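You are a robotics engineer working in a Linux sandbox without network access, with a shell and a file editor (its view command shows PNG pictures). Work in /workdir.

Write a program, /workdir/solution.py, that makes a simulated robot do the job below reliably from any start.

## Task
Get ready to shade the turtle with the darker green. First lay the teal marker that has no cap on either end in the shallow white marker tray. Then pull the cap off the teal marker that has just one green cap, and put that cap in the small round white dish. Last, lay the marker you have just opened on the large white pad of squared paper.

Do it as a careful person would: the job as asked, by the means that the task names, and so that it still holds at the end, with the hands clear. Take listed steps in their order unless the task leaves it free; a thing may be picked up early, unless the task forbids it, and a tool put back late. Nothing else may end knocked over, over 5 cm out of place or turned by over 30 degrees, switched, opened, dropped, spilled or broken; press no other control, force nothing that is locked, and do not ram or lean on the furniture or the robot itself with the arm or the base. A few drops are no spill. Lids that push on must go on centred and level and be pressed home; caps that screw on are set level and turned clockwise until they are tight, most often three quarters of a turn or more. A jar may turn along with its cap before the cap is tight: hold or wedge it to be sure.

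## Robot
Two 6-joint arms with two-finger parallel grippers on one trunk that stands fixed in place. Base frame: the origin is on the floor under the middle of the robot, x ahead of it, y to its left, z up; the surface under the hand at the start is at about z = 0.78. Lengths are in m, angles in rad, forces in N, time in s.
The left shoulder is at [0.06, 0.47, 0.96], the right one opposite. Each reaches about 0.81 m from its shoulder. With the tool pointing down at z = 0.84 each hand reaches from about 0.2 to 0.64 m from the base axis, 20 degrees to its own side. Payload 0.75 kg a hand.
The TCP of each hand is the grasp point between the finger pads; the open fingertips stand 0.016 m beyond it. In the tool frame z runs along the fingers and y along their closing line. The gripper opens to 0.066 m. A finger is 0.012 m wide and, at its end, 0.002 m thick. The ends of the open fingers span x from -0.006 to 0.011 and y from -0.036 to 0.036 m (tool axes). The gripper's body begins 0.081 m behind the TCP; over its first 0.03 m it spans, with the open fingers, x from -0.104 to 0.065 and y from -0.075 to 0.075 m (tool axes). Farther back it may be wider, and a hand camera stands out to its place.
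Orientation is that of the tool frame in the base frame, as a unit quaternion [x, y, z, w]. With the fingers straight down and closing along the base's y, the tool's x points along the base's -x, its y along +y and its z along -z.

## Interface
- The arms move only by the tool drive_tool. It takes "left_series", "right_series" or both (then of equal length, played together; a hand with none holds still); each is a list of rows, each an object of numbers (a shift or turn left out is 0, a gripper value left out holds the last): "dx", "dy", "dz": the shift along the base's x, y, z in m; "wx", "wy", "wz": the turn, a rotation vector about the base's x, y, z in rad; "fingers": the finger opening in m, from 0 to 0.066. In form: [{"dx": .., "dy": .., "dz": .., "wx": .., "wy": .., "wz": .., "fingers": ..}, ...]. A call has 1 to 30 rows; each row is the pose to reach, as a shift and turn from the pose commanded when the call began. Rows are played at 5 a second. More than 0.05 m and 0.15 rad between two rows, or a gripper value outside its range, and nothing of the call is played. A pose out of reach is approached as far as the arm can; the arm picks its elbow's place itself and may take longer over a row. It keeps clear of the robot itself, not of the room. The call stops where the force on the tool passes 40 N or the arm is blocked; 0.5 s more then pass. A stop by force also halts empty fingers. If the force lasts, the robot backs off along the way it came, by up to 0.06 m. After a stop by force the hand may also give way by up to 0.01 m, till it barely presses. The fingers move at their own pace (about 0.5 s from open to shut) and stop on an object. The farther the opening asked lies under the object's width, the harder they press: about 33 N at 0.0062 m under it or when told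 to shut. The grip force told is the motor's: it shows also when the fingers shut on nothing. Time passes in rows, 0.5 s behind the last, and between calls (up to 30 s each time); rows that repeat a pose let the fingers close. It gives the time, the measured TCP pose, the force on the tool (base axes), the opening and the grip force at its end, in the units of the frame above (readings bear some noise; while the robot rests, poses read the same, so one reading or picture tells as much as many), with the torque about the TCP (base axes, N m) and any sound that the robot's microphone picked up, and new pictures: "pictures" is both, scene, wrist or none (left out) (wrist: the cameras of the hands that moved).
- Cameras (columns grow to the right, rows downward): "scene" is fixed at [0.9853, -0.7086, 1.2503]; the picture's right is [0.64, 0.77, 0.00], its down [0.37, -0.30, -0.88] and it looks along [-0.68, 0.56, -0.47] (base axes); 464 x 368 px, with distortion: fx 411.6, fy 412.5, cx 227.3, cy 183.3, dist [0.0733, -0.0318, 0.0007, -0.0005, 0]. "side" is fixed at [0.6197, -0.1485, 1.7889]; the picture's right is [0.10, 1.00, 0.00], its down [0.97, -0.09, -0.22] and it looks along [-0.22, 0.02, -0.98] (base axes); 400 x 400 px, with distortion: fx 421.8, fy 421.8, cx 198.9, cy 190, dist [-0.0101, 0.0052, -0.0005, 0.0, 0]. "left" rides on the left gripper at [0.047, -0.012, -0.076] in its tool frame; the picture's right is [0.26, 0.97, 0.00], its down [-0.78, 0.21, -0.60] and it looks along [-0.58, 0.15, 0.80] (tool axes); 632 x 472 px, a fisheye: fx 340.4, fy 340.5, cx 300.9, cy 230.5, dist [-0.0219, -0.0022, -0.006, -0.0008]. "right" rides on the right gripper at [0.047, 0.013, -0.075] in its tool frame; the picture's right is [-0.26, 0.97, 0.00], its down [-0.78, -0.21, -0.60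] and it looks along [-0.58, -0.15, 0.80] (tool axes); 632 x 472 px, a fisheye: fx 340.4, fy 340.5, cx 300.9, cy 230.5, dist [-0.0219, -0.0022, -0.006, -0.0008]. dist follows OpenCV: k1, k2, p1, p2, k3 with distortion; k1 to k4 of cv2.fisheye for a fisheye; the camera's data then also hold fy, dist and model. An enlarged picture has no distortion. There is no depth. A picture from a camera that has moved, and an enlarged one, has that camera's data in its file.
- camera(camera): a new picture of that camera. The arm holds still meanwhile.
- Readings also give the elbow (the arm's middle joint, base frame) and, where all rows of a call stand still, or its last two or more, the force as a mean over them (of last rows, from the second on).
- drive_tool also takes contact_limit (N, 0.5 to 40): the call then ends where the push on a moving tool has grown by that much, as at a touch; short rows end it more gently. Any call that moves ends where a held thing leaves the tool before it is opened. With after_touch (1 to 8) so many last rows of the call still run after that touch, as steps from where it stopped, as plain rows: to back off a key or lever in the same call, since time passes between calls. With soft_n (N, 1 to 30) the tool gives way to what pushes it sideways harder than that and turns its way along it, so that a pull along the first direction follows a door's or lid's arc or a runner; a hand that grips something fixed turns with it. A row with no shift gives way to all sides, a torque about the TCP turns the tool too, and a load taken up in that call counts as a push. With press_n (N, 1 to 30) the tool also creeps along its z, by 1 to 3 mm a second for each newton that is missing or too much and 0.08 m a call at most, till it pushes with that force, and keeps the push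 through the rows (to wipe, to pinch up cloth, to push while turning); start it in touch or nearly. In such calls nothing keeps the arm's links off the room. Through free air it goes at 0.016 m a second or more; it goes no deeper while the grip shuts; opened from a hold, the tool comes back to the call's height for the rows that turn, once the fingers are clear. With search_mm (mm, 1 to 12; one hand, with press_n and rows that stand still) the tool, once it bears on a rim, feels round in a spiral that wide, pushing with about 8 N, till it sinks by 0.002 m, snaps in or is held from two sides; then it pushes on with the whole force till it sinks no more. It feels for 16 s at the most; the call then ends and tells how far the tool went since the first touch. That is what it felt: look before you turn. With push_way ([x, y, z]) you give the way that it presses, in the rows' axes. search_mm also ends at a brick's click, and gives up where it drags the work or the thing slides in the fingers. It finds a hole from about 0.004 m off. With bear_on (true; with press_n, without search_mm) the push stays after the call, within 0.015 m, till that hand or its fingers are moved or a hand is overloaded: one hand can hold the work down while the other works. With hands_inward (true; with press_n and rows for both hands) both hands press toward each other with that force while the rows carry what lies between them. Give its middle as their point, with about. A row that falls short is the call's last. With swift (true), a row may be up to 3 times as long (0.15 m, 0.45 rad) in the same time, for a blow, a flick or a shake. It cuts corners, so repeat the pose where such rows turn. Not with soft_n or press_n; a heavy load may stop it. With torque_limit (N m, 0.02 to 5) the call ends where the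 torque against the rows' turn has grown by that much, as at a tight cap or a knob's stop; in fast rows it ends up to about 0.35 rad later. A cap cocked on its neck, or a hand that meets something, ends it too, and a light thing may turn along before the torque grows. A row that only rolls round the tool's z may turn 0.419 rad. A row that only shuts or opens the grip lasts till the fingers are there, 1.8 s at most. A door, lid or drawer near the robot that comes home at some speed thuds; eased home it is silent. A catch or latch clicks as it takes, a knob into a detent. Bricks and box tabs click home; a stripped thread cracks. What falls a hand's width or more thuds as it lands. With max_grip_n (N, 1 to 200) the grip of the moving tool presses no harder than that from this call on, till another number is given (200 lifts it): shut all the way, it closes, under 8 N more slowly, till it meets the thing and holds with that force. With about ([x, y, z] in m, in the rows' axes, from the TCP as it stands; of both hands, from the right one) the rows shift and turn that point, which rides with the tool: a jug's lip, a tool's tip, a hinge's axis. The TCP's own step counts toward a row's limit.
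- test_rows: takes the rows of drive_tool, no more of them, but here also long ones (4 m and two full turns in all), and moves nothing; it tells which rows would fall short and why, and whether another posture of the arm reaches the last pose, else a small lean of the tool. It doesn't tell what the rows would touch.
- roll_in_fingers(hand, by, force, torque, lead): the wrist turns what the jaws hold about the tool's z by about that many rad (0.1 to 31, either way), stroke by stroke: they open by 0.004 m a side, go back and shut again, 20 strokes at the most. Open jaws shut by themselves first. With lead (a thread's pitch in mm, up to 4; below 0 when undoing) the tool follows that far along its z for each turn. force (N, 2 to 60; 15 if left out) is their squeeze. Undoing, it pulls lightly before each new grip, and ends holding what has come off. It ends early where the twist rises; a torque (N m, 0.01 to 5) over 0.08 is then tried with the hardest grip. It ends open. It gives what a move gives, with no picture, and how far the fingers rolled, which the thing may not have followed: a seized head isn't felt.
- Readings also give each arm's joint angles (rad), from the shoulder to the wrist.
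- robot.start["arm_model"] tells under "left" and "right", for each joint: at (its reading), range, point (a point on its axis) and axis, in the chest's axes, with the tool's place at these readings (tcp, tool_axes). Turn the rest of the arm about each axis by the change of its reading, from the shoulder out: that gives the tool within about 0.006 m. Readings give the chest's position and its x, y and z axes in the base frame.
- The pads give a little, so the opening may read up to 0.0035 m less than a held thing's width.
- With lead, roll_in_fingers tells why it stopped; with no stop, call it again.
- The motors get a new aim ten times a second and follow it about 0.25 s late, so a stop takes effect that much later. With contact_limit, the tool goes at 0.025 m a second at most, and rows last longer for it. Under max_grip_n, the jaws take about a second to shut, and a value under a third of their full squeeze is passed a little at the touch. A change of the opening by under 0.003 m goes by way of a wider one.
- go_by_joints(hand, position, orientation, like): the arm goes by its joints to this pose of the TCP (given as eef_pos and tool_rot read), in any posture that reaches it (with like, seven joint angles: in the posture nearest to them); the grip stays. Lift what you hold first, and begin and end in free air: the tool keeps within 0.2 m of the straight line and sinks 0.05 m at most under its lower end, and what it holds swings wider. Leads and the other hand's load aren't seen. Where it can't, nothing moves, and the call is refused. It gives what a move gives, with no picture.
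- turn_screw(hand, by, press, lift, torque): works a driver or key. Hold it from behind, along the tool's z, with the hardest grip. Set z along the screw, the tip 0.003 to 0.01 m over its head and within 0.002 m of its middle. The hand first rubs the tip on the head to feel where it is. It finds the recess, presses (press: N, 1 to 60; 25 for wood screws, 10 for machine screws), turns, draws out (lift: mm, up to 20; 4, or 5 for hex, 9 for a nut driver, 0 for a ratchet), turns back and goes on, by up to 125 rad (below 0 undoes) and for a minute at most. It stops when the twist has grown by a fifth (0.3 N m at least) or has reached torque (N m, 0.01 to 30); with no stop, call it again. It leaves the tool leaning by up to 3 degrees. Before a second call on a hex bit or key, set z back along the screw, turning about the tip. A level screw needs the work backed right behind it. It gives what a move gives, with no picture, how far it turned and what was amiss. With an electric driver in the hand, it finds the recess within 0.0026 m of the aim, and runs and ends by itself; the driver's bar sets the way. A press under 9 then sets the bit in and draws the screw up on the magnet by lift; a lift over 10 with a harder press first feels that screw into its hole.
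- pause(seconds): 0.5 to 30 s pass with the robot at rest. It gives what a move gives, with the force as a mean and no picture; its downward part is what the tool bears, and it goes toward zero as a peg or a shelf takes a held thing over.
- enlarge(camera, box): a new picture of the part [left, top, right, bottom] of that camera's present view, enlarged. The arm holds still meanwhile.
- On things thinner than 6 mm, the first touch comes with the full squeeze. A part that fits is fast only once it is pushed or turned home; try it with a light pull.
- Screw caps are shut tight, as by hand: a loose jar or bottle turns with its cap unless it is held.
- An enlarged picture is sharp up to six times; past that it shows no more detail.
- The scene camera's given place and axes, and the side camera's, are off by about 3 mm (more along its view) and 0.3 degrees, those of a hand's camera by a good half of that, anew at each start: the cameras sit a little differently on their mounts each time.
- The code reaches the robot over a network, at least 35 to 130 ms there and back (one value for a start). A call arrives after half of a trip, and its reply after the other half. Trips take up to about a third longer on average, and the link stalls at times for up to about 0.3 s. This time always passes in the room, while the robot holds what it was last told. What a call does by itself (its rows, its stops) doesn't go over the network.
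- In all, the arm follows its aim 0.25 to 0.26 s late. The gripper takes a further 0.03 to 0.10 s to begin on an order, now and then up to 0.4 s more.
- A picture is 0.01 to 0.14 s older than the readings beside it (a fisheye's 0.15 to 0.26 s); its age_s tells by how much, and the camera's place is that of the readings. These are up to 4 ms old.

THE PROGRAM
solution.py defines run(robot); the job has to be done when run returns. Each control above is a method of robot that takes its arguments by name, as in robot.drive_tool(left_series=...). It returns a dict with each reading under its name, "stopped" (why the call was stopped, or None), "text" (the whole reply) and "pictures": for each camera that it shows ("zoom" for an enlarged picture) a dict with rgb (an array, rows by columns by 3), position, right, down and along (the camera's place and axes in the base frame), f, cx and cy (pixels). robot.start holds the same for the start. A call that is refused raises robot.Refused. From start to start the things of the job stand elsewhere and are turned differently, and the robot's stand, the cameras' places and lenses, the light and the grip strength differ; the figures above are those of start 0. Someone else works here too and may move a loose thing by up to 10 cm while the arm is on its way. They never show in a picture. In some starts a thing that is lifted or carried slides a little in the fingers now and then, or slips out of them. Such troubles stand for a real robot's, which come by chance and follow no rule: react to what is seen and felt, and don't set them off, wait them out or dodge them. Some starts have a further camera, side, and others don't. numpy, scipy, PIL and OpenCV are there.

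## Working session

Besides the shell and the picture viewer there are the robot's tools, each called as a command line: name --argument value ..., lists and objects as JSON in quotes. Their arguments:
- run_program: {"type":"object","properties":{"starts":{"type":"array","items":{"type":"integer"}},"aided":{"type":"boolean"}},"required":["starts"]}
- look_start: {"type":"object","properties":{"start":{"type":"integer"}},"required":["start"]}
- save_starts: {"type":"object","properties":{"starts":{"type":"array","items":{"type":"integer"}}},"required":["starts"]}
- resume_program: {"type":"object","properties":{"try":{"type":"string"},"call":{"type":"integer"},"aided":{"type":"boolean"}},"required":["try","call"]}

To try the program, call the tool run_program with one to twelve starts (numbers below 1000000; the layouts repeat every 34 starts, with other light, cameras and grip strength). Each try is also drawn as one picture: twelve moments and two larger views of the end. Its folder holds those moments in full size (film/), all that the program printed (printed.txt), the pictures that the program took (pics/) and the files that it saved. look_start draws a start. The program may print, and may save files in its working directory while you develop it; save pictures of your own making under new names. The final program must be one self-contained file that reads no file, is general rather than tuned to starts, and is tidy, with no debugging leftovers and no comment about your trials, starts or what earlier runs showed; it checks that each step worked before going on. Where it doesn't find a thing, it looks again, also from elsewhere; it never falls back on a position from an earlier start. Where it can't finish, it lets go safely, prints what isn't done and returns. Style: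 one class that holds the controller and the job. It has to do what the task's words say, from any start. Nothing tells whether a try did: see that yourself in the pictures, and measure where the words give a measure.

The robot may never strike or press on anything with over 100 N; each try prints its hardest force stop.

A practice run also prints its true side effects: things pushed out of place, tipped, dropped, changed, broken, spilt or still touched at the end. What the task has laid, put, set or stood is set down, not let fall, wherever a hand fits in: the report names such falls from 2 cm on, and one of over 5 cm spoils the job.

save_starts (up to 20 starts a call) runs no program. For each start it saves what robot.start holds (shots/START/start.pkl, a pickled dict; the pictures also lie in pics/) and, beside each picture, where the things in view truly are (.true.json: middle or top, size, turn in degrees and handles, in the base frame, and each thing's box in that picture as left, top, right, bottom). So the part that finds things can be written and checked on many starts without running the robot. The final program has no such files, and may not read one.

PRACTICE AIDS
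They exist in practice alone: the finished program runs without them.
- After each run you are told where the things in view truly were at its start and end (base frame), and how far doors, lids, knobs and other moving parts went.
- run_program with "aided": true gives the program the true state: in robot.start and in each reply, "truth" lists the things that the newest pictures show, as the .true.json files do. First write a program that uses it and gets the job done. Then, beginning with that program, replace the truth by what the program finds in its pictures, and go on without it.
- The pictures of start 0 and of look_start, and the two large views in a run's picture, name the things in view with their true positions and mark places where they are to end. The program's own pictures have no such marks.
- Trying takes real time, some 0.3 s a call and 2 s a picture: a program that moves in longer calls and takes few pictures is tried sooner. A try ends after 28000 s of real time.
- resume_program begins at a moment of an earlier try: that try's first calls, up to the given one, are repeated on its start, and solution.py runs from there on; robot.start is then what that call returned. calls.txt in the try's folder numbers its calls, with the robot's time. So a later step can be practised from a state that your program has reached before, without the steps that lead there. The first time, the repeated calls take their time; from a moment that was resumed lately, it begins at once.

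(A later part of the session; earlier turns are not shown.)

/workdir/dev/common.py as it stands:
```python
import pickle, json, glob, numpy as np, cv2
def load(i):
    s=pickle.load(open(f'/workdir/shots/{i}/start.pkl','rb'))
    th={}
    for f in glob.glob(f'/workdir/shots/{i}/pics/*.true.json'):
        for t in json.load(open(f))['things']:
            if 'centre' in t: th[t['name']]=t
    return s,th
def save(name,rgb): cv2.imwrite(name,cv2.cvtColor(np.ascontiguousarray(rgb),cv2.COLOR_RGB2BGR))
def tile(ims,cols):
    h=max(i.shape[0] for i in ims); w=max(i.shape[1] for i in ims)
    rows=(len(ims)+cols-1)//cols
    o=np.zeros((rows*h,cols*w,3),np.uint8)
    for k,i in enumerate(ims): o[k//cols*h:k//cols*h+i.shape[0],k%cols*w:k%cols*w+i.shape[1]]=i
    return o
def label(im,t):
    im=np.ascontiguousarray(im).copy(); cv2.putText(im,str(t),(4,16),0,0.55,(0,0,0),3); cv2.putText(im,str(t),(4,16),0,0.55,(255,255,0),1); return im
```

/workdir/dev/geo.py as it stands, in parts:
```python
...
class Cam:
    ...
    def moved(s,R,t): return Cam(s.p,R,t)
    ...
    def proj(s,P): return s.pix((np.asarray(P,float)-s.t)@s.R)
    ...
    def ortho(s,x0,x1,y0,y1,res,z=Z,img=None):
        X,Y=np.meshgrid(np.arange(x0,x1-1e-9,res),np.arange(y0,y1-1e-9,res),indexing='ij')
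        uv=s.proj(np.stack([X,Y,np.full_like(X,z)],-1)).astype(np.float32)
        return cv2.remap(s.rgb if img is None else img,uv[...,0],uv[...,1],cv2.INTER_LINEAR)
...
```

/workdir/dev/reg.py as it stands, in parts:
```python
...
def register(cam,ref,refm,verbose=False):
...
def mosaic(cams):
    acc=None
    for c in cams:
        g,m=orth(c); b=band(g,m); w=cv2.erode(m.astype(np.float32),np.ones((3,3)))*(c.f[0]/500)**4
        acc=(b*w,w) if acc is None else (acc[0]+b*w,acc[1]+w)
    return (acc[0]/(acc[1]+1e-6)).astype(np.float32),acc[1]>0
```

```bash
cd /workdir/dev; cat > lag2.py <<'E'
from common import *; from reg import *
np.set_printoptions(precision=1,suppress=True,linewidth=220)
for st in (2,7,13):
    s,zs,log=pickle.load(open(f'../runs/004_start{st}/log.pkl','rb'))
    for h in ('right','left'):
        a=Arm(s['arm_model'][h]); L=[]; q0,_=a.ik(np.array(s[h+'_eef_pos']),Rot.from_quat(s[h+'_tool_rot']).as_matrix(),a.at)
        for hh,p,R,n,r in log:
            if hh!=h: continue
            q=np.array(r[h+'_joint angles'])[a.idx]
            pm=np.array(r[h+'_eef_pos']); Rm=Rot.from_quat(r[h+'_tool_rot']).as_matrix()
            qm,_=a.ik(pm,Rm,q); pf,Rf,J,P=a.fk(qm,True)
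            L.append((p,R,pm,Rm,qm,J,n,P))
        def lags(x):
            out=[]
            for p,R,pm,Rm,qm,J,n,P in L:
                e=np.r_[p+x[:3]-pm,cv2.Rodrigues(R@cv2.Rodrigues(x[3:6])[0]@Rm.T)[0].ravel()]
                out.append(np.linalg.solve(J,e))
            return np.array(out)
        Q=np.array([q0]+[l[4] for l in L]); dQ=np.diff(Q,axis=0); N=np.array([l[6] for l in L])
        G=np.array([-l[5][2] for l in L])
        def res(x):
            E=lags(x); m=(np.abs(dQ)>0.004)
            return ((E-np.sign(dQ)*x[6:12]-G*x[12:18])*m).ravel()*1000
        o=least_squares(lambda x:np.r_[res(x),x[12:]*10],np.zeros(18),loss='soft_l1',f_scale=2,x_scale=0.01)
        r=res(o.x).reshape(-1,6)
        print(st,h,'off',o.x[:6]*1000,'w',o.x[6:12]*1000,'g',o.x[12:]*1000,'rms',r.std(0))
        if st==7 and h=='left':
            E=lags(o.x)
            for k in range(40): print(N[k],(E[k]-G[k]*o.x[12:])*1000,(dQ[k]*1000).round(0))
E
python3 lag2.py
```

```text
2 right off [  0.7   0.6   3.8  -3.9 -12.8  -1.5] w [ 2.6 18.5  8.   3.2  3.8  3.5] g [ -0.  -44.8 -29.4 -14.1 -22.8  -0.1] rms [1.3 2.6 4.  2.1 3.7 3.2]
2 left off [ -0.5   0.7   6.1  -0.2 -16.6  -0.6] w [ 3.1 19.2  8.   1.5  4.2  3. ] g [  0.  -55.5  -5.6 -62.7  -2.7  -0.3] rms [1.8 3.2 3.9 2.5 3.6 3.7]
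7 right off [ -0.5  -0.4   5.4 -11.7 -10.9  -0.7] w [ 3.7 20.8  8.4  2.2  2.7  4.2] g [  0.  -49.  -22.9 -56.3   6.7  -0.5] rms [2.2 2.9 5.4 2.7 4.2 4.5]
7 left off [ -0.4   0.6  14.   22.3 -13.6  -1.4] w [ 2.9 20.3  9.1  2.3  5.9  0.5] g [  0.  -49.2 -14.5 -83.  -41.3  -0.8] rms [2.  2.4 4.7 2.3 4.6 4. ]
12 [ -7.7 -19.8  13.1   3.9   0.7 -10.2] [ -550. -1197.  1565.     8.  -379.  -545.]
6 [  1.5  18.5 -11.3  -0.2  -5.5  -3. ] [  67.  377.  -14.    4. -367.   64.]
1 [  3.1  17.1 -11.7   0.9  -3.2  -1.4] [ 3.  1. -6. -1. -1.  3.]
1 [ 1.9 22.   0.3 -2.5 -4.5 -2.5] [  8.   5.   8. -21. -41.   0.]
1 [  3.3  25.1 -17.    5.6   7.1   0.7] [ 29.  46. -76.  38.  81.  -8.]
4 [ -5.2 -17.8   5.1   1.4  -5.5  -0.9] [-24. -15.  70. -37. -45.  16.]
2 [ -1.8  19.  -11.7   2.4   2.4  -0.4] [-21.   3. -15.  17.  -5. -28.]
3 [  1.2 -19.9  12.    0.5  -9.1  -0.6] [ -5.   1.  58.  -8. -34. -18.]
0 [  1.6 -18.5   9.6   0.5  -8.1  -0.2] [-0. -1.  2. -0. -1. -0.]
7 [ 5.7 18.  -6.9 -1.2 -6.2 10. ] [ 167.  146. -185.  176.   26.  904.]
1 [ 6.8 17.3  2.4 -6.6 -1.7  9.2] [  8.  -1.   2.   1. -12.  15.]
1 [ -1.8  22.7 -12.    0.2   4.8   0.3] [-10.  21. -11.   6.  22. -21.]
1 [  4.3 -14.5   9.6   3.3 -13.1  -6.2] [ 16.  -2.  51.  21. -59.  -2.]
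3 [-5.9  7.6  0.9 -1.7 -6.1 -3.1] [ -6.   1. -68. -35.  59.  30.]
2 [  1.5  -5.5   9.5  -1.2 -11.1  -2.3] [ 23.  -2.  28.  -6. -40.  15.]
5 [ -4.3 -16.8   5.8   0.4  -4.4  -2.8] [ -35. -113.  178.   17.  -74.  -76.]
0 [ -4.3 -13.7   2.1   1.   -0.9  -4.6] [-0. -3.  4. -1. -3.  2.]
7 [ 2.3 18.4 -0.9  3.5 -9.4  1.6] [  84.  162. -102.  134. -263.  775.]
1 [ 4.9 19.8 -0.4 -1.1 -9.9  9.1] [  5.   6.  -1.   2. -12.   5.]
1 [-5.  21.6 -8.9  2.6  2.1 -5.8] [-24.   1. -17.  33.  20. -38.]
2 [ -3.7   3.4   9.   -4.8 -11.4   1.8] [ -27.    1.  114.  -26. -125.  -28.]
6 [  1.7   7.  -11.1  -0.5  10.4  -4.8] [ 55.  -1. -83. -10.  99.  77.]
2 [ -1.6 -15.1   5.7   0.4  -5.5   2.6] [-24.   1.  27.  58.  -7. -65.]
4 [ -3.9  24.  -10.2   1.    3.8  -4.5] [ -20.   10. -121.    4.   89.  -14.]
0 [-3.5 23.  -8.5  1.2  3.1 -4.3] [-0.  1. -2. -0.  1. -0.]
3 [ 3.6 20.9 -5.1  3.5  0.7  3.1] [  32.   81. -244.   60.   49.   50.]
1 [-2.8 19.8  3.9  4.8 -6.  -5.4] [-0.  0.  0.  2. -1.  4.]
1 [  0.2  25.2 -12.2   0.3   7.4  -1.2] [   1.   52. -103.    1.   86.    9.]
2 [  0.1 -23.9  17.9   8.1 -12.3  -4.6] [ -37.  -70.  283.  124. -204. -133.]
5 [ 3.5 19.9 -4.1 -4.   3.4  4.6] [  40.   11. -174. -132.  116.  135.]
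1 [ 1.6 19.7 -5.6 -1.4  6.2 -1.8] [12.  6. -8. -5. 15.  6.]
4 [-5.2 20.1 -4.8  0.9  5.5 -2.7] [ -62.   12.   -6.   60.   19. -156.]
0 [-4.5 18.9 -2.8  1.   4.5 -2.4] [-1.  1. -2. -0.  1. -0.]
3 [ 0.4 16.4 10.2  4.3 -0.7 -1. ] [  50.   90.   83.   33. -198.   19.]
1 [ 0.  18.6  7.3  1.  -1.7 -6.1] [ 1.  0.  7. -3. -8.  1.]
1 [-4.6  5.7 -5.2 -3.3  8.7  4.1] [-10.  -0.  59.  32. -18. -36.]
2 [ 1.1 14.9 -1.3 -7.6  4.8  1.5] [  22.  126. -198.  -96.   15.   74.]
6 [ -3.  -19.9   3.   -3.4   7.2   2.5] [ -12. -109.  164.   87.    1.  -53.]
1 [-0.   1.9 -9.3  0.3  9.9 -3.5] [  1.   0. -16. -25.  10.  21.]
4 [ -3.2  26.5 -17.6  -3.   10.9   3. ] [ -21.   66. -182.  -13.  150.   32.]
13 right off [ -0.1   0.2   5.6  -8.5 -16.8  -1.2] w [ 3.2 20.   8.6  2.8  4.1  3.2] g [ -0.  -50.9 -16.  -17.1 -35.2   0. ] rms [1.8 2.1 4.4 2.3 3.7 3.5]
13 left off [ -0.3   0.6  12.7  23.5 -10.   -1. ] w [ 2.1 19.5  7.9  2.   4.5  2.9] g [ -0.  -46.7 -23.1 -63.4  19.1   0. ] rms [1.8 2.3 2.8 3.4 3.4 3.9]
```

```bash
cd /workdir/dev; cat > kin.py <<'E'
from common import *; from reg import *
import os
np.set_printoptions(precision=1,suppress=True,linewidth=220)
if not os.path.exists('kin.pkl'):
  D={}
  for st in (0,2,7,13):
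    if st:
        s,zs,log=pickle.load(open(f'../runs/004_start{st}/log.pkl','rb')); zs=[Cam(z['pictures']['zoom']) for z in zs]
        items=[('right',s),('left',s)]+[(l[0],l[4]) for l in log if l[0] in l[4]['pictures']]
    else:
        log=pickle.load(open('../runs/003_start0/log.pkl','rb')); s=log[0][1]; zs=[Cam(log[i][1]['pictures']['zoom']) for i in (4,7)]
        items=[('right',s),('left',s)]+[(t[2:],r) for t,r in log if t.startswith('go')]
    refs={'side':mosaic([Cam(s['pictures']['side'])]),'scene':mosaic(zs)}
    cv2.imwrite(f'ref{st}.png',np.clip(128+refs['scene'][0]*600,0,255).astype(np.uint8))
    for h,r in items:
        c=Cam(r['pictures'][h]); p=np.array(r[h+'_eef_pos']); R=Rot.from_quat(r[h+'_tool_rot']).as_matrix(); o={}
        for k,(ref,m) in refs.items():
            c2,n,e=register(c,ref,m)
            if c2 is not None and n[0]>40:
                dR=c2.R@c.R.T; o[k]=(c2.t+dR@(p-c.t),dR@R,n,e)
        D.setdefault((st,h),[]).append((p,R,np.array(r[h+'_joint angles']),o,s['arm_model'][h]))
  pickle.dump(D,open('kin.pkl','wb'))
D=pickle.load(open('kin.pkl','rb'))
for (st,h),L in D.items():
    a=Arm(L[0][4]); print(st,h,'n',[(o['scene'][2][0] if 'scene' in o else 0) for *_,o,_m in L])
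    dz=[(o['scene'][0][2]-o['side'][0][2])*1000 for p,R,q,o,_ in L if len(o)==2 and p[2]<0.93]; print('   scene-side dz',np.array(dz))
    for mode in ('off','off+sag'):
        A=[];b=[]
        for p,R,q,o,_ in L:
            if 'side' not in o: continue
            _,_,J,P=a.fk(q[a.idx],True); e=np.r_[o['side'][0]-p,cv2.Rodrigues(o['side'][1]@R.T)[0].ravel()]
            base=np.zeros((6,6)); base[:3,:3]=np.eye(3); base[3:,3:]=np.eye(3); base[:3,3:]=np.cross(np.eye(3),p-[0.4,0,0.78]).T
            tl=np.zeros((6,6)); tl[:3,:3]=R; tl[3:,3:]=R
            cols=[J*0.05,base*[0.005,0.005,0.0005,0.0005,0.0005,0.005],tl*0.002]
            if mode!='off': cols.append(J*J[2]*0.1)
            W=np.array([1000,1000,1000,300,300,300])[:,None]
            A.append(np.hstack(cols)*W); b.append(e*W[:,0])
        A=np.vstack(A); b=np.concatenate(b); x=np.linalg.solve(A.T@A+np.eye(A.shape[1]),A.T@b); r=(b-A@x).reshape(-1,6)
        print('   ',mode,'off deg',np.degrees(x[:6]*0.05),'tool mm',x[12:15]*2,'sag',x[18:]*100,'res mm',np.sqrt((r[:,:3]**2).mean(0)),'deg',np.round(np.degrees(np.sqrt((r[:,3:]**2).mean(0))/300),2).tolist())
E
python3 kin.py
```

```text
0 right n [718, 408, 419, 284, 141, 127, 181, 277, 312, 225, 320, 259, 279, 315, 124, 127, 178]
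   scene-side dz [-2.  -1.5 -0.9 -0.9 -0.8 -1.9 -0.5 -1.6 -1.4 -1.2 -1.1 -2.  -1.2 -1.7 -0.5]
    off off deg [-0.8  0.1 -0.   2.7 -0.8  0.5] tool mm [-0.8  2.  -1.5] sag [] res mm [0.2 0.3 0.2] deg [0.1, 0.05, 0.2]
    off+sag off deg [-0.8  0.3 -0.3  2.7 -0.8  0.5] tool mm [-0.8  2.  -1.7] sag [  0.    5.9 -11.4  12.4  17.3   0. ] res mm [0.2 0.3 0.2] deg [0.09, 0.05, 0.2]
0 left n [683, 513, 305, 328, 241, 425, 300]
   scene-side dz [-0.7 -1.4 -1.3 -0.9 -1.4]
    off off deg [-1.9 -0.1 -0.5  6.2 -0.7 -1.2] tool mm [ 1.9  0.5 -2.9] sag [] res mm [0.3 0.3 0.6] deg [0.07, 0.04, 0.06]
    off+sag off deg [-2.  -0.2 -1.3  6.2 -0.6 -1.4] tool mm [ 2.   0.5 -2.3] sag [  0.    1.6 -46.8   5.8   9.7  -0. ] res mm [0.3 0.3 0.4] deg [0.06, 0.05, 0.06]
2 right n [81, 400, 199, 305, 256, 411, 214, 203, 150]
   scene-side dz [3.4 1.7 1.1 1.8 1.2 1.7 2.6]
    off off deg [ 1.1  0.4 -0.2 -3.4  0.2  3.4] tool mm [ 0.4  2.4 -0.8] sag [] res mm [0.3 0.5 0.3] deg [0.12, 0.07, 0.13]
    off+sag off deg [ 1.1  0.2 -0.1 -3.3  0.1  3.5] tool mm [ 0.5  2.  -0.6] sag [  0.   -4.2   0.4 -55.1 -24.3   0. ] res mm [0.3 0.5 0.3] deg [0.09, 0.09, 0.12]
2 left n [97, 302, 227, 263, 244, 400, 208, 225, 118]
   scene-side dz [1.4 1.2 1.9 1.3 1.6]
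    off off deg [ 1.   0.2 -0.8 -2.7  2.2 -1.4] tool mm [-1.2 -0.1  1. ] sag [] res mm [0.6 0.3 0.9] deg [0.18, 0.06, 0.29]
    off+sag off deg [ 1.   0.4 -1.2 -2.6  2.2 -1.3] tool mm [-1.   0.1  1.1] sag [  0.    7.3 -19.2 -56.7  19.5   0. ] res mm [0.7 0.3 0.9] deg [0.18, 0.05, 0.27]
7 right n [712, 424, 266, 220, 179, 454, 253, 272, 243]
   scene-side dz [-4.5 -3.2 -5.  -3.3 -4.1 -3.9]
    off off deg [-0.3  0.1 -0.3  1.2  0.7 -0.3] tool mm [ 0.9  0.3 -1.2] sag [] res mm [0.4 0.7 0.5] deg [0.06, 0.05, 0.14]
    off+sag off deg [-0.3  0.  -0.1  1.2  0.7 -0.3] tool mm [ 1.   0.1 -1.2] sag [  0.   -2.7   6.4 -33.9 -15.9   0. ] res mm [0.4 0.7 0.5] deg [0.05, 0.05, 0.14]
7 left n [806, 413, 285, 247, 268, 416, 244, 271, 205]
   scene-side dz [-5.2 -3.4 -5.5 -4.  -4.1 -4.7]
    off off deg [ 0.7  0.6 -0.6 -2.9  0.5 -1.2] tool mm [-0.5  2.3 -2.8] sag [] res mm [0.5 0.9 0.7] deg [0.16, 0.14, 0.16]
    off+sag off deg [ 0.8 -0.5  0.8 -2.9  0.4 -1. ] tool mm [-0.6  2.2 -2.4] sag [  0.  -28.8  59.5 -19.7   0.8  -0. ] res mm [0.5 0.7 0.5] deg [0.15, 0.11, 0.17]
13 right n [555, 449, 262, 325, 281, 439, 252, 275, 190]
   scene-side dz [2.1 1.9 1.7 1.7 1.8 3.6]
    off off deg [-0.6  0.2 -1.   3.4  0.5  1.8] tool mm [-0.  -0.5 -0.5] sag [] res mm [0.6 0.7 0.4] deg [0.11, 0.05, 0.13]
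    off+sag off deg [-0.6  0.  -0.7  3.4  0.4  1.8] tool mm [ 0.  -0.6 -0.4] sag [  0.   -4.1  12.6 -29.1 -15.7  -0. ] res mm [0.6 0.7 0.4] deg [0.12, 0.04, 0.12]
13 left n [730, 421, 316, 324, 319, 509, 331, 308, 117]
   scene-side dz [2.6 1.1 2.2 1.6 2.1 2.1]
    off off deg [-0.8 -0.3  0.1  2.3  1.5 -0. ] tool mm [ 0.3  1.2 -0.2] sag [] res mm [0.7 1.1 0.8] deg [0.09, 0.12, 0.18]
    off+sag off deg [-0.8 -0.5  0.3  2.4  1.4 -0. ] tool mm [ 0.4  1.5 -0.1] sag [  0.   -4.9   9.4 -66.5 -24.3  -0. ] res mm [0.8 1.  0.8] deg [0.08, 0.11, 0.16]
```

```bash
cd /workdir/dev; python3 - <<'E'
from common import *; from geo import *
log=pickle.load(open('../runs/003_start0/log.pkl','rb'))
ims=[]
for i in (10,14,18,16):
    r=log[i][1]; 
    if 'right' not in r['pictures']: r=log[i+1][1]
    im=r['pictures']['right']['rgb']; im=(255*(im/255.)**0.6).astype(np.uint8)[100:]
    im=cv2.resize(im,None,fx=1.5,fy=1.5,interpolation=cv2.INTER_CUBIC)
    for x in range(0,632,50):
        cv2.putText(im,str(x),(int(x*1.5),im.shape[0]-4),0,0.4,(0,255,0),1)
        for y in range(100,472,50): cv2.circle(im,(int(x*1.5),int((y-100)*1.5)),1,(0,255,0),-1)
    for y in range(150,472,50): cv2.putText(im,str(y),(2,int((y-100)*1.5)),0,0.4,(0,255,0),1)
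    ims.append(label(im,r['right_opening']))
save('f.png',tile(ims,2))
# mount given
for i in (0,1,2,3):
  s,_=load(i)
  for h in ('left','right'):
    c=Cam(s['pictures'][h]); R=Rot.from_quat(s[h+'_tool_rot']).as_matrix(); print(i,h,np.round(R.T@(c.t-s[h+'_eef_pos'])*1000,1),np.round((R.T@c.R).T,3).tolist(),s[h+'_opening'])
E
```

```text
0 left [ 46.2 -12.1 -74.1] [[0.257, 0.966, 0.001], [-0.775, 0.207, -0.597], [-0.577, 0.153, 0.802]] 0.0662
0 right [ 47.3  12.5 -76.1] [[-0.256, 0.967, -0.0], [-0.775, -0.205, -0.597], [-0.577, -0.153, 0.802]] 0.0659
1 left [ 47.  -13.4 -74.2] [[0.257, 0.966, -0.001], [-0.775, 0.205, -0.598], [-0.577, 0.154, 0.802]] 0.0659
1 right [ 47.3  12.5 -76.1] [[-0.256, 0.967, -0.002], [-0.775, -0.206, -0.598], [-0.578, -0.151, 0.802]] 0.0664
2 left [ 47.9 -12.  -74.4] [[0.253, 0.967, 0.001], [-0.777, 0.204, -0.595], [-0.576, 0.15, 0.803]] 0.0656
2 right [ 46.7  12.9 -76.4] [[-0.258, 0.966, 0.001], [-0.777, -0.206, -0.595], [-0.575, -0.155, 0.804]] 0.0659
3 left [ 47.  -11.9 -74.5] [[0.255, 0.967, -0.001], [-0.777, 0.205, -0.595], [-0.576, 0.153, 0.803]] 0.0662
3 right [ 47.   12.4 -76.2] [[-0.257, 0.966, -0.001], [-0.776, -0.207, -0.596], [-0.576, -0.152, 0.803]] 0.066
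```

View /workdir/dev/f.png

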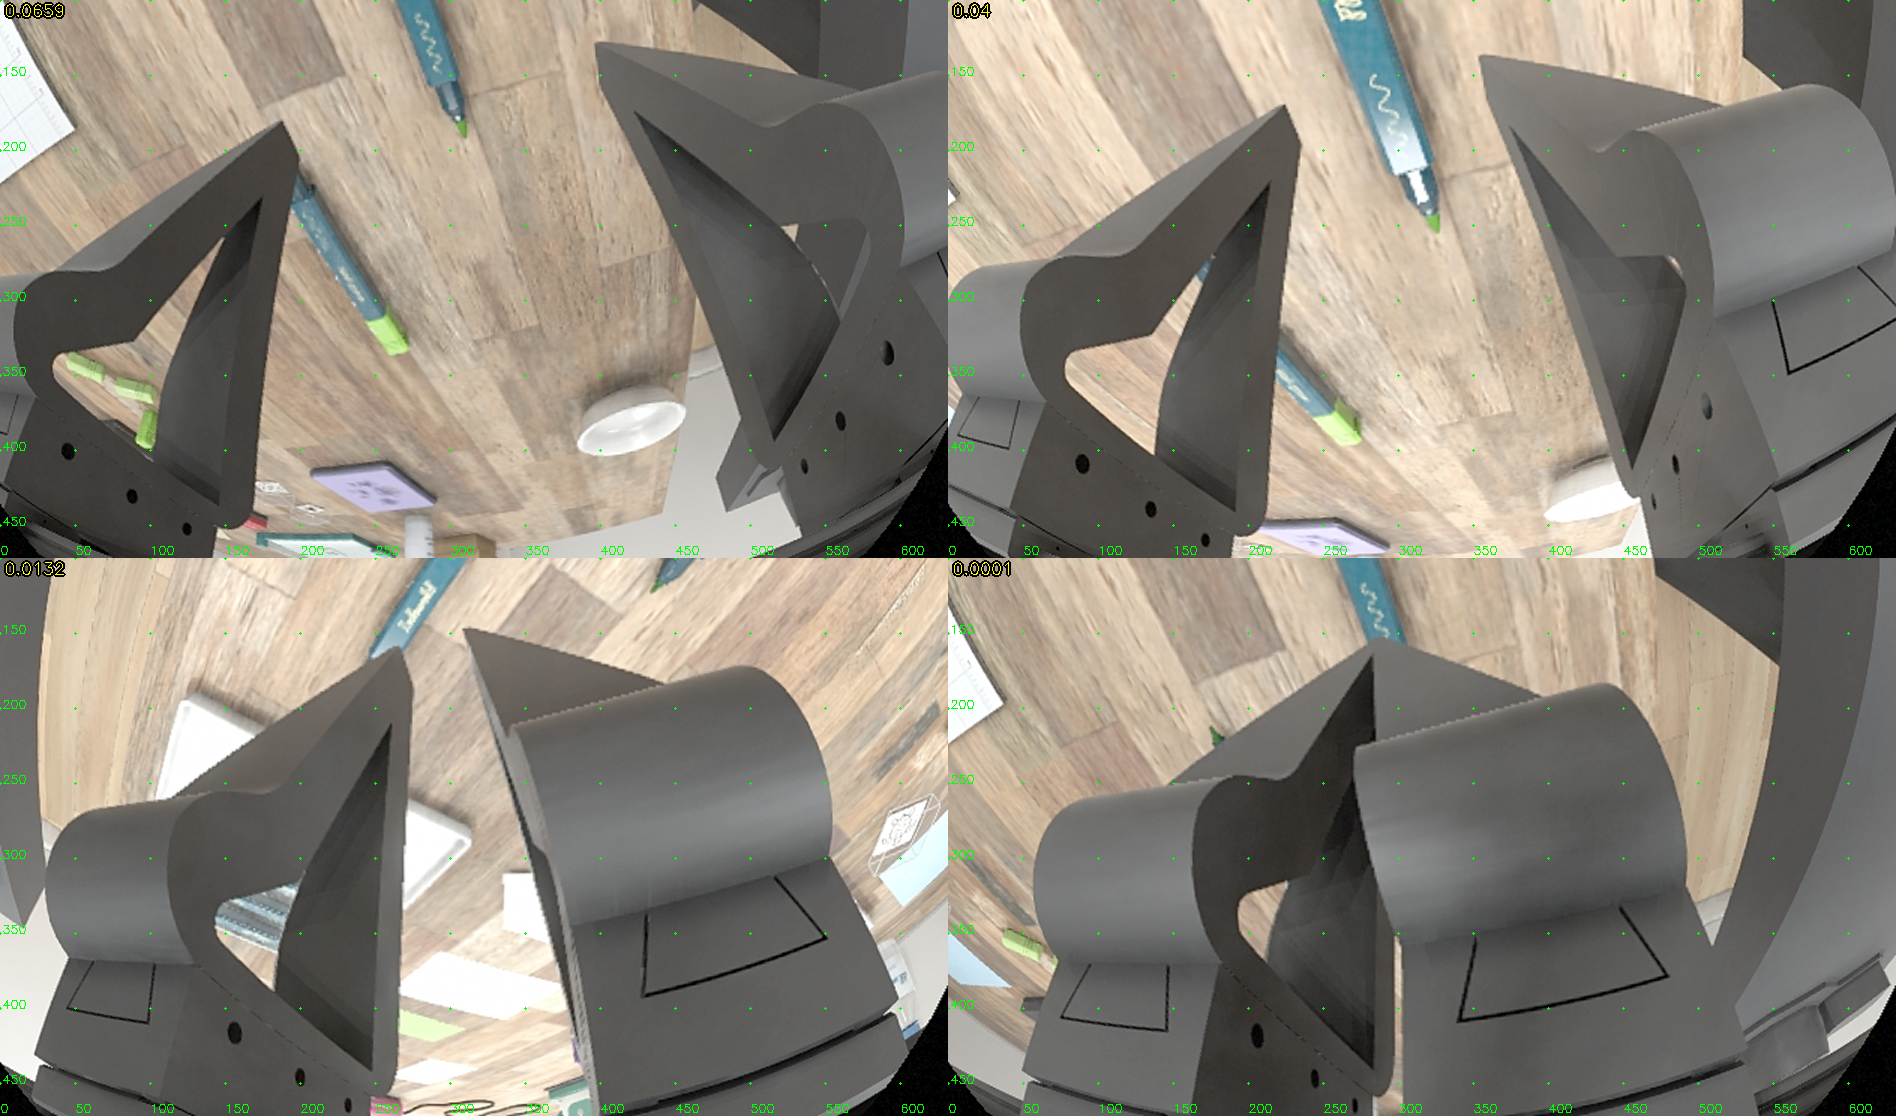

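```bash
cd /workdir/dev; cat > fing.py <<'E'
from common import *; from geo import *
from scipy.optimize import minimize
np.set_printoptions(precision=1,suppress=True,linewidth=220)
log=pickle.load(open('../runs/003_start0/log.pkl','rb'))
def toolcam(r,h):
    c=Cam(r['pictures'][h]); R=Rot.from_quat(r[h+'_tool_rot']).as_matrix(); return c.moved(R.T@c.R,R.T@(c.t-r[h+'_eef_pos']))
c=toolcam(log[10][1],'right')
def tri(obs):
    def res(x): return np.concatenate([c.proj(np.array([x[0],sg*(o/2+x[1])+x[3]*0,x[2]]))-uv for sg,o,uv in obs]+[[x[3]]])
    o=least_squares(res,[0.0,0,0,0],x_scale=0.001); print(o.x*1000,np.abs(o.fun).max())
tri([(-1,.066,(188,181)),(-1,.04,(224,170)),(-1,.0132,(264,159)),(1,.066,(397,128)),(1,.04,(354,137)),(1,.0132,(309,147))])
tri([(-1,.066,(199,206)),(-1,.04,(235,197)),(-1,.0132,(275,187)),(1,.066,(400,156)),(1,.04,(359,165))])
tri([(-1,.066,(168,440)),(-1,.04,(212,447)),(-1,.0132,(266,448)),(1,.066,(510,412)),(1,.04,(458,431))])
tri([(1,.0132,(337,213)),(1,0,(272,227)),(1,.04,(455,187))])
tri([(1,.0132,(497,172)),(1,0,(437,183)),(1,.04,(575,156))])
tri([(1,.0132,(380,344)),(1,0,(302,356)),(1,.04,(510,311))])
tri([(1,.0132,(552,298)),(1,0,(492,319))])
tri([(1,.0132,(599,397)),(1,0,(531,425))])
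# tips over starts
rows=[]
for i in range(40):
    s,_=load(i)
    for h in ('right','left'):
        c=toolcam(s,h); g=cv2.GaussianBlur(c.rgb,(0,0),0.7).max(2); out=[]
        for sg in (-1,1):
            u=c.proj(np.array([0.0045,sg*0.033,0.016])); x0,y0=int(u[0])-25,int(u[1])-25
            w=g[y0:y0+50,x0:x0+50]; t,_=cv2.threshold(w,0,255,cv2.THRESH_OTSU); n,lab=cv2.connectedComponents((w<min(t,110)).astype(np.uint8))
            k=np.bincount(lab[-1][lab[-1]>0]).argmax(); ys,xs=np.nonzero(lab==k); j=np.argmin(ys+0.6*sg*xs)
            out+=[xs[j]+x0,ys[j]+y0,xs[j]+x0-u[0],ys[j]+y0-u[1]]
        rows.append(np.r_[h=='left',out,c.t*1000])
rows=np.array(rows)
for k in (0,1):
    r=rows[rows[:,0]==k]; print('median',np.median(r,0)); print('mad',1.48*np.median(np.abs(r-np.median(r,0)),0))
E
python3 fing.py
```

```text
[12.3 -1.2  9.5  0. ] 6.606640741439662
[ 4.2 -1.8  7.8  0. ] 5.728733558400563
[-21.7   6.1 -55.6   0. ] 7.538942706665807
[ 27.8   4.2 -46.9   0. ] 2.5199361949834724
[ 28.5  22.4 -46.5   0. ] 4.1907876384425435
[ 21.4   5.8 -59.3   0. ] 3.8217721329597225
[ 23.4  22.7 -60.8   0. ] 0.4689796929187082
[ 23.1  22.7 -71.3   0. ] 2.542136252123896
median [  0.  191.  183.   -6.4  -8.9 404.  130.   -0.8 -12.3  47.   12.5 -76. ]
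mad [0.  3.  3.  3.6 2.4 3.7 4.4 3.6 3.5 0.3 0.4 0.2]
median [  1.  196.  132.5   1.2 -13.7 407.5 183.5   2.9 -11.1  47.1 -12.5 -74.3]
mad [0.  4.4 5.2 4.8 4.9 2.2 5.2 4.3 4.8 0.7 0.6 0.3]
```

```bash
cd /workdir/dev; cat > fing2.py <<'E'
from common import *; from geo import *
from scipy.optimize import minimize
np.set_printoptions(precision=1,suppress=True,linewidth=220)
log=pickle.load(open('../runs/003_start0/log.pkl','rb'))
def toolcam(r,h):
    c=Cam(r['pictures'][h]); R=Rot.from_quat(r[h+'_tool_rot']).as_matrix(); return c.moved(R.T@c.R,R.T@(c.t-r[h+'_eef_pos']))
# parameters (mm): tip xa,xb,thick ; root xa,xb,z,yin,yout ; knuckle x,z,r,yin,yout ; base
P0=np.array([0.5,9.5,2, -22,19,-50,5,22, 21,-52,9,4,23, -22,22,23.])
def parts(P):
    P=P/1000
    blade=[(x,y,0.016) for x in P[:2] for y in (0,P[2])]+[(x,y,P[5]) for x in P[3:5] for y in P[6:8]]
    kn=[(P[8]+P[10]*np.cos(a),y,P[9]+P[10]*np.sin(a)) for a in np.arange(12)*np.pi/6 for y in P[11:13]]
    base=[(x,y,z) for x in P[13:15] for y in (P[6],P[15]) for z in (P[5],-0.085)]
    return [np.array(p) for p in (blade,kn,base)]
def render(c,P,o,dt,which=(0,1,2)):
    m=np.zeros((472,632),np.uint8)
    for sg in (-1,1):
        for k,p in enumerate(parts(P)):
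            if k not in which: continue
            p=(p+[0,o/2,0])*[1,sg,1]-dt/1000
            p=(p[:,None,None]*np.linspace(0,1,7)[:,None]+p[None,:,None]*np.linspace(1,0,7)[:,None]).reshape(-1,3) if k!=1 else p
            cv2.fillConvexPoly(m,cv2.convexHull(np.round(c.proj(p)*16).astype(np.int32)),255,cv2.LINE_8,4)
    return m
if __name__=='__main__':
    s0=log[0][1]
    # mean silhouette over starts
    acc={h:0 for h in ('right','left')}; cams={}
    for i in range(40):
        s,_=load(i)
        for h in acc:
            c=toolcam(s,h); g=c.rgb.max(2); acc[h]=acc[h]+(g<100)/40; cams.setdefault(h,[]).append(np.r_[c.t,cv2.Rodrigues(c.R)[0].ravel()])
    data=[]
    for h in acc:
        m=np.mean(cams[h],0); c=toolcam(s0,h).moved(cv2.Rodrigues(m[3:])[0],m[:3]); print(h,m[:3]*1000)
        data.append((c,acc[h]>0.5,0.066,False))
    for i in (14,16,18,19,21,25,29):
        r=log[i][1]
        if 'right' in r['pictures']:
            c=toolcam(r,'right'); x=c.rgb.astype(int); data.append((c,(x.max(2)<110)&(np.abs(x[...,0]-x[...,2])<14),r['right_opening'],True)); 
    D=[]
    for c,m,o,own in data:
        m=cv2.morphologyEx(m.astype(np.uint8),cv2.MORPH_OPEN,np.ones((3,3)))
        w=np.where(m>0,1.,-1.).astype(np.float32)
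        r0=render(c,P0,o,np.zeros(3)); near=cv2.dilate(r0,np.ones((41,41)))>0; core=cv2.erode(r0,np.ones((41,41)))>0
        w[~near]=0; w[core]=1; w[:,600:]=0; w[:,:15]=0; w[440:]=0
        w[:230,150:470]*=4
        D.append((c,w,o,own))
    def cost(x): return -sum(float(cv2.mean(w,render(c,x[:16],o,x[16:]*own))[0])*cv2.countNonZero(render(c,x[:16],o,x[16:]*own)) for c,w,o,own in D)
    def cost(x): return -sum(w[render(c,x[:16],o,x[16:]*own)>0].sum() for c,w,o,own in D)
    x=np.r_[P0,0,0,0]; f=cost(x)
    for step in (2,1,1,0.5,0.5,0.25,0.25):
        for k in range(len(x)):
            for sg in (1,-1):
                while True:
                    y=x.copy(); y[k]+=sg*step; g=cost(y)
                    if g<f: x,f=y,g
                    else: break
        print(x,f)
    ims=[]
    for c,w,o,own in D[:6]:
        im=c.rgb.copy(); cs,_=cv2.findContours(render(c,x[:16],o,x[16:]*own),cv2.RETR_EXTERNAL,cv2.CHAIN_APPROX_NONE); cv2.drawContours(im,cs,-1,(0,255,0),1); ims.append(im)
    save('f.png',tile(ims,3))
E
time python3 fing2.py
```

```text
right [ 47.1  12.4 -76. ]
left [ 47.1 -12.5 -74.3]
[  6.5   9.5   4.  -20.   23.  -50.    5.   24.   21.  -52.    9.   14.   23.  -18.   22.   25.    0.    0.    0. ] -898052.0
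[  5.5   7.5   5.  -18.   24.  -50.    5.   24.   21.  -52.    9.   18.   23.  -18.   21.   25.    0.    1.    0. ] -914522.0
[  2.5   7.5   5.  -18.   24.  -49.    5.   24.   21.  -52.    9.   18.   24.  -19.   21.   25.    0.    1.    0. ] -919020.0
[  3.    7.5   4.  -18.   24.  -48.    5.5  24.   20.5 -51.5   9.   18.5  24.  -20.5  21.   25.    0.    1.    0. ] -921936.0
[  2.5   7.5   4.  -19.   24.  -48.    5.5  24.   20.5 -51.    9.   19.   24.  -20.5  21.   25.    0.    1.    0. ] -922816.0
[  2.8   7.5   3.8 -19.   24.  -48.2   5.8  24.   20.5 -51.    9.   19.   24.  -20.8  21.2  25.    0.    1.    0. ] -923370.0
[  2.5   7.5   3.8 -19.5  24.  -48.2   6.   24.   20.5 -51.    9.   19.   24.  -21.5  21.2  25.    0.    1.    0. ] -923589.0
real	0m13.150s
user	0m12.561s
sys	0m0.557s
```

View /workdir/dev/f.png

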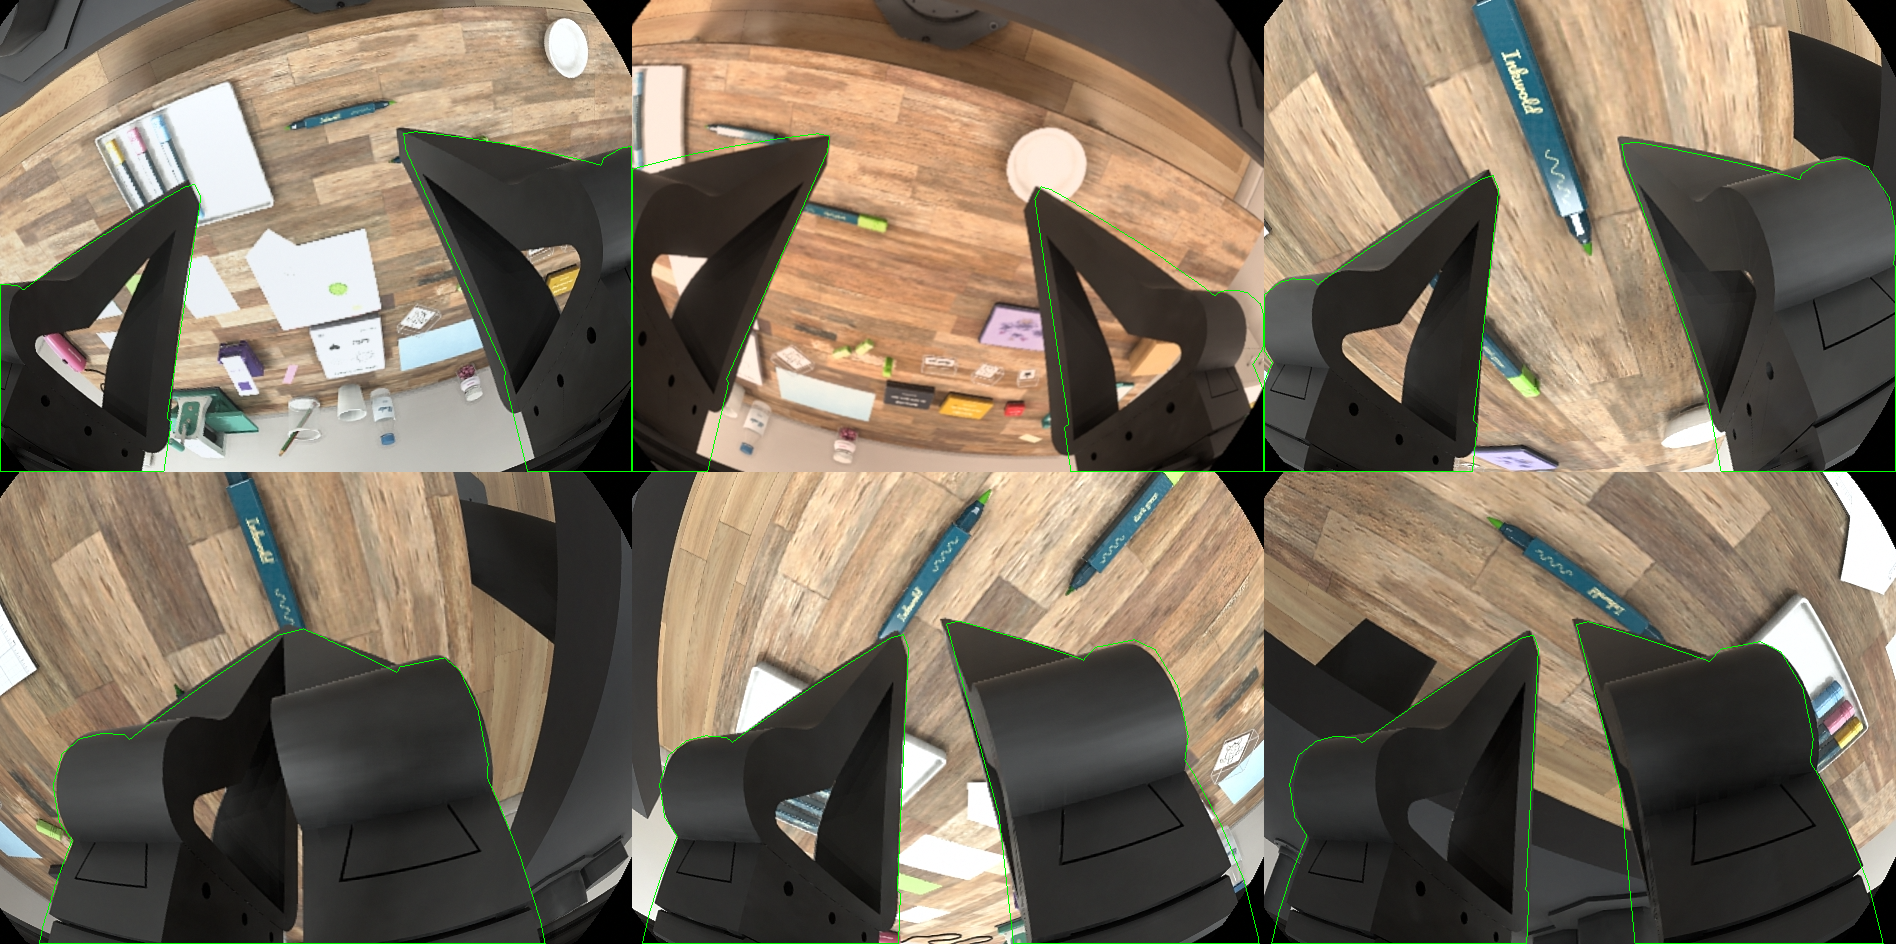

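```bash
cd /workdir/dev; cat > col.py <<'E'
from common import *; from reg import *; from fing2 import render,toolcam
np.set_printoptions(precision=2,suppress=True,linewidth=220)
PF=np.array([1,8,3,-20,24,-48,5.5,24,20.5,-51,9,5,24,-21.5,21,25.])
out=[]
for i in range(40):
    s,th=load(i); ref,m=mosaic([Cam(s['pictures']['side'])])
    for h in ('right','left'):
        c,n,e=register(Cam(s['pictures'][h]),ref,m)
        if c is None or n[0]<100: print(i,h,'fail'); continue
        free=cv2.dilate(render(toolcam(s,h),PF,0.066,np.zeros(3)),np.ones((21,21)))==0
        out.append((i,h,c.R,c.t,free))
pickle.dump(out,open('col.pkl','wb'))
E
python3 col.py; cat > col2.py <<'E'
from common import *; from reg import *
np.set_printoptions(precision=2,suppress=True,linewidth=220)
rng=np.random.default_rng(0); S={}; ims=[]
for i,h,R,t,free in pickle.load(open('col.pkl','rb')):
    s,th=load(i); c=Cam(s['pictures'][h],R,t)
    L=np.log(cv2.GaussianBlur(c.rgb,(0,0),0.8).astype(np.float32)+8); F=np.dstack([L[...,0]-L[...,1],L[...,2]-L[...,1],L[...,1]])
    def samp(P):
        P=P[np.hypot(*(P[:,:2]-c.t[:2]).T)<0.4]
        uv=np.round(c.proj(P)).astype(int); ok=(uv>5).all(1)&(uv<[626,466]).all(1)&(np.hypot(*(uv-c.c).T)<340); uv=uv[ok]; uv=uv[free[uv[:,1],uv[:,0]]]
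        return F[uv[:,1],uv[:,0]]
    def box(ce,a,b,z): return np.c_[ce[0]+rng.uniform(-a,a,3000),ce[1]+rng.uniform(-b,b,3000),np.full(3000,z)]
    g=np.array(th['dark green marker']['centre'])
    W=samp(box(g+[0,0.05,0],0.15,0.22,0.78))
    if len(W)<300: continue
    w0=np.median(W,0); S.setdefault('wood0',[]).append(w0)
    cl={'wood':np.r_[samp(box(g+[0.05,0.1,0],0.03,0.08,0.78)),samp(box(g+[-0.04,-0.04,0],0.02,0.1,0.78)),samp(box(g+[-0.13,-0.1,0],0.025,0.08,0.78))],'teal':np.r_[samp(box(g+[0,-0.015,0],0.002,0.035,0.79)),samp(box(g+[-0.08,-0.12,0],0.002,0.035,0.79))],'green':samp(box(g+[0,0.047,0],0.002,0.01,0.79)),
        'tray':samp(box(np.array(th['marker tray']['centre'])+[0,0.055,0],0.06,0.025,0.784)),'pad':samp(box(th['grid paper pad']['centre'],0.06,0.06,0.784))}
    if 'bead dish' in th: cl['dish']=samp(box(th['bead dish']['centre'],0.025,0.025,0.805))
    for k,v in cl.items():
        if len(v)>300: S.setdefault(k,[]).append((v-w0)[:300])
    if i<24: 
        ims.append(label(c.ortho(0.18,0.74,-0.62,0.3,0.004,z=0.785),f'{i}{h[0]}'))
print('wood0',np.percentile(S.pop('wood0'),[0,10,50,90,100],axis=0).T)
plot=np.zeros((700,1400,3),np.uint8)
for (k,v),col in zip(S.items(),[(200,120,50),(0,200,200),(0,255,0),(255,255,255),(255,255,0),(255,0,255)]):
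    print(k,len(v)); a=np.concatenate(v); print(np.percentile(a,[1,5,25,50,75,95,99],axis=0).T); print('  per-picture medians',np.percentile([np.median(x,0) for x in v],[0,50,100],axis=0).T.round(2).tolist())
    for x in a[::3]:
        plot[int(np.clip(350-x[1]*350,0,699)),int(np.clip(550+x[0]*400,0,699))]=col
        plot[int(np.clip(250-x[2]*300,0,699)),int(np.clip(850+(x[1]-x[0])*400,700,1399))]=col
save('f.png',np.vstack([np.pad(plot,((0,0),(0,440),(0,0))),tile(ims[:40],8)]))
E
python3 col2.py
```

```text
2 left fail
25 right fail
wood0 [[ 0.1   0.14  0.17  0.2   0.27]
 [-0.28 -0.22 -0.2  -0.18 -0.16]
 [ 4.9   5.01  5.12  5.25  5.41]]
wood 78
[[-0.04 -0.    0.03  0.04  0.05  0.07  0.09]
 [-0.09 -0.07 -0.04 -0.02 -0.    0.02  0.04]
 [-0.36 -0.27 -0.17 -0.1  -0.02  0.08  0.15]]
  per-picture medians [[-0.01, 0.04, 0.06], [-0.06, -0.02, 0.01], [-0.28, -0.09, 0.11]]
teal 78
[[-0.78 -0.72 -0.5  -0.32 -0.24 -0.16 -0.04]
 [ 0.05  0.13  0.2   0.22  0.26  0.33  0.34]
 [-0.71 -0.45 -0.31 -0.07  0.21  0.42  0.48]]
  per-picture medians [[-0.74, -0.35, -0.05], [0.06, 0.22, 0.32], [-0.47, -0.11, 0.44]]
tray 50
[[-0.22 -0.2  -0.18 -0.17 -0.16 -0.14 -0.13]
 [ 0.17  0.18  0.2   0.2   0.21  0.22  0.24]
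 [ 0.16  0.29  0.38  0.43  0.46  0.56  0.6 ]]
  per-picture medians [[-0.22, -0.17, -0.13], [0.17, 0.2, 0.24], [0.16, 0.43, 0.6]]
pad 34
[[-0.35 -0.25 -0.19 -0.17 -0.16 -0.14 -0.13]
 [-0.36 -0.05  0.19  0.2   0.21  0.22  0.24]
 [ 0.29  0.33  0.39  0.43  0.47  0.57  0.59]]
  per-picture medians [[-0.22, -0.17, -0.13], [0.17, 0.2, 0.24], [0.29, 0.43, 0.59]]
dish 41
[[-0.2  -0.2  -0.18 -0.17 -0.16 -0.14 -0.13]
 [ 0.16  0.17  0.18  0.19  0.21  0.22  0.25]
 [ 0.16  0.27  0.34  0.39  0.43  0.47  0.49]]
  per-picture medians [[-0.2, -0.17, -0.13], [0.17, 0.2, 0.25], [0.16, 0.4, 0.49]]
green 71
[[-0.47 -0.44 -0.37 -0.31 -0.23 -0.17 -0.13]
 [-0.7  -0.62 -0.47 -0.33 -0.16  0.14  0.19]
 [-0.03  0.19  0.34  0.4   0.44  0.54  0.62]]
  per-picture medians [[-0.47, -0.3, -0.14], [-0.7, -0.3, 0.17], [0.01, 0.41, 0.63]]
```

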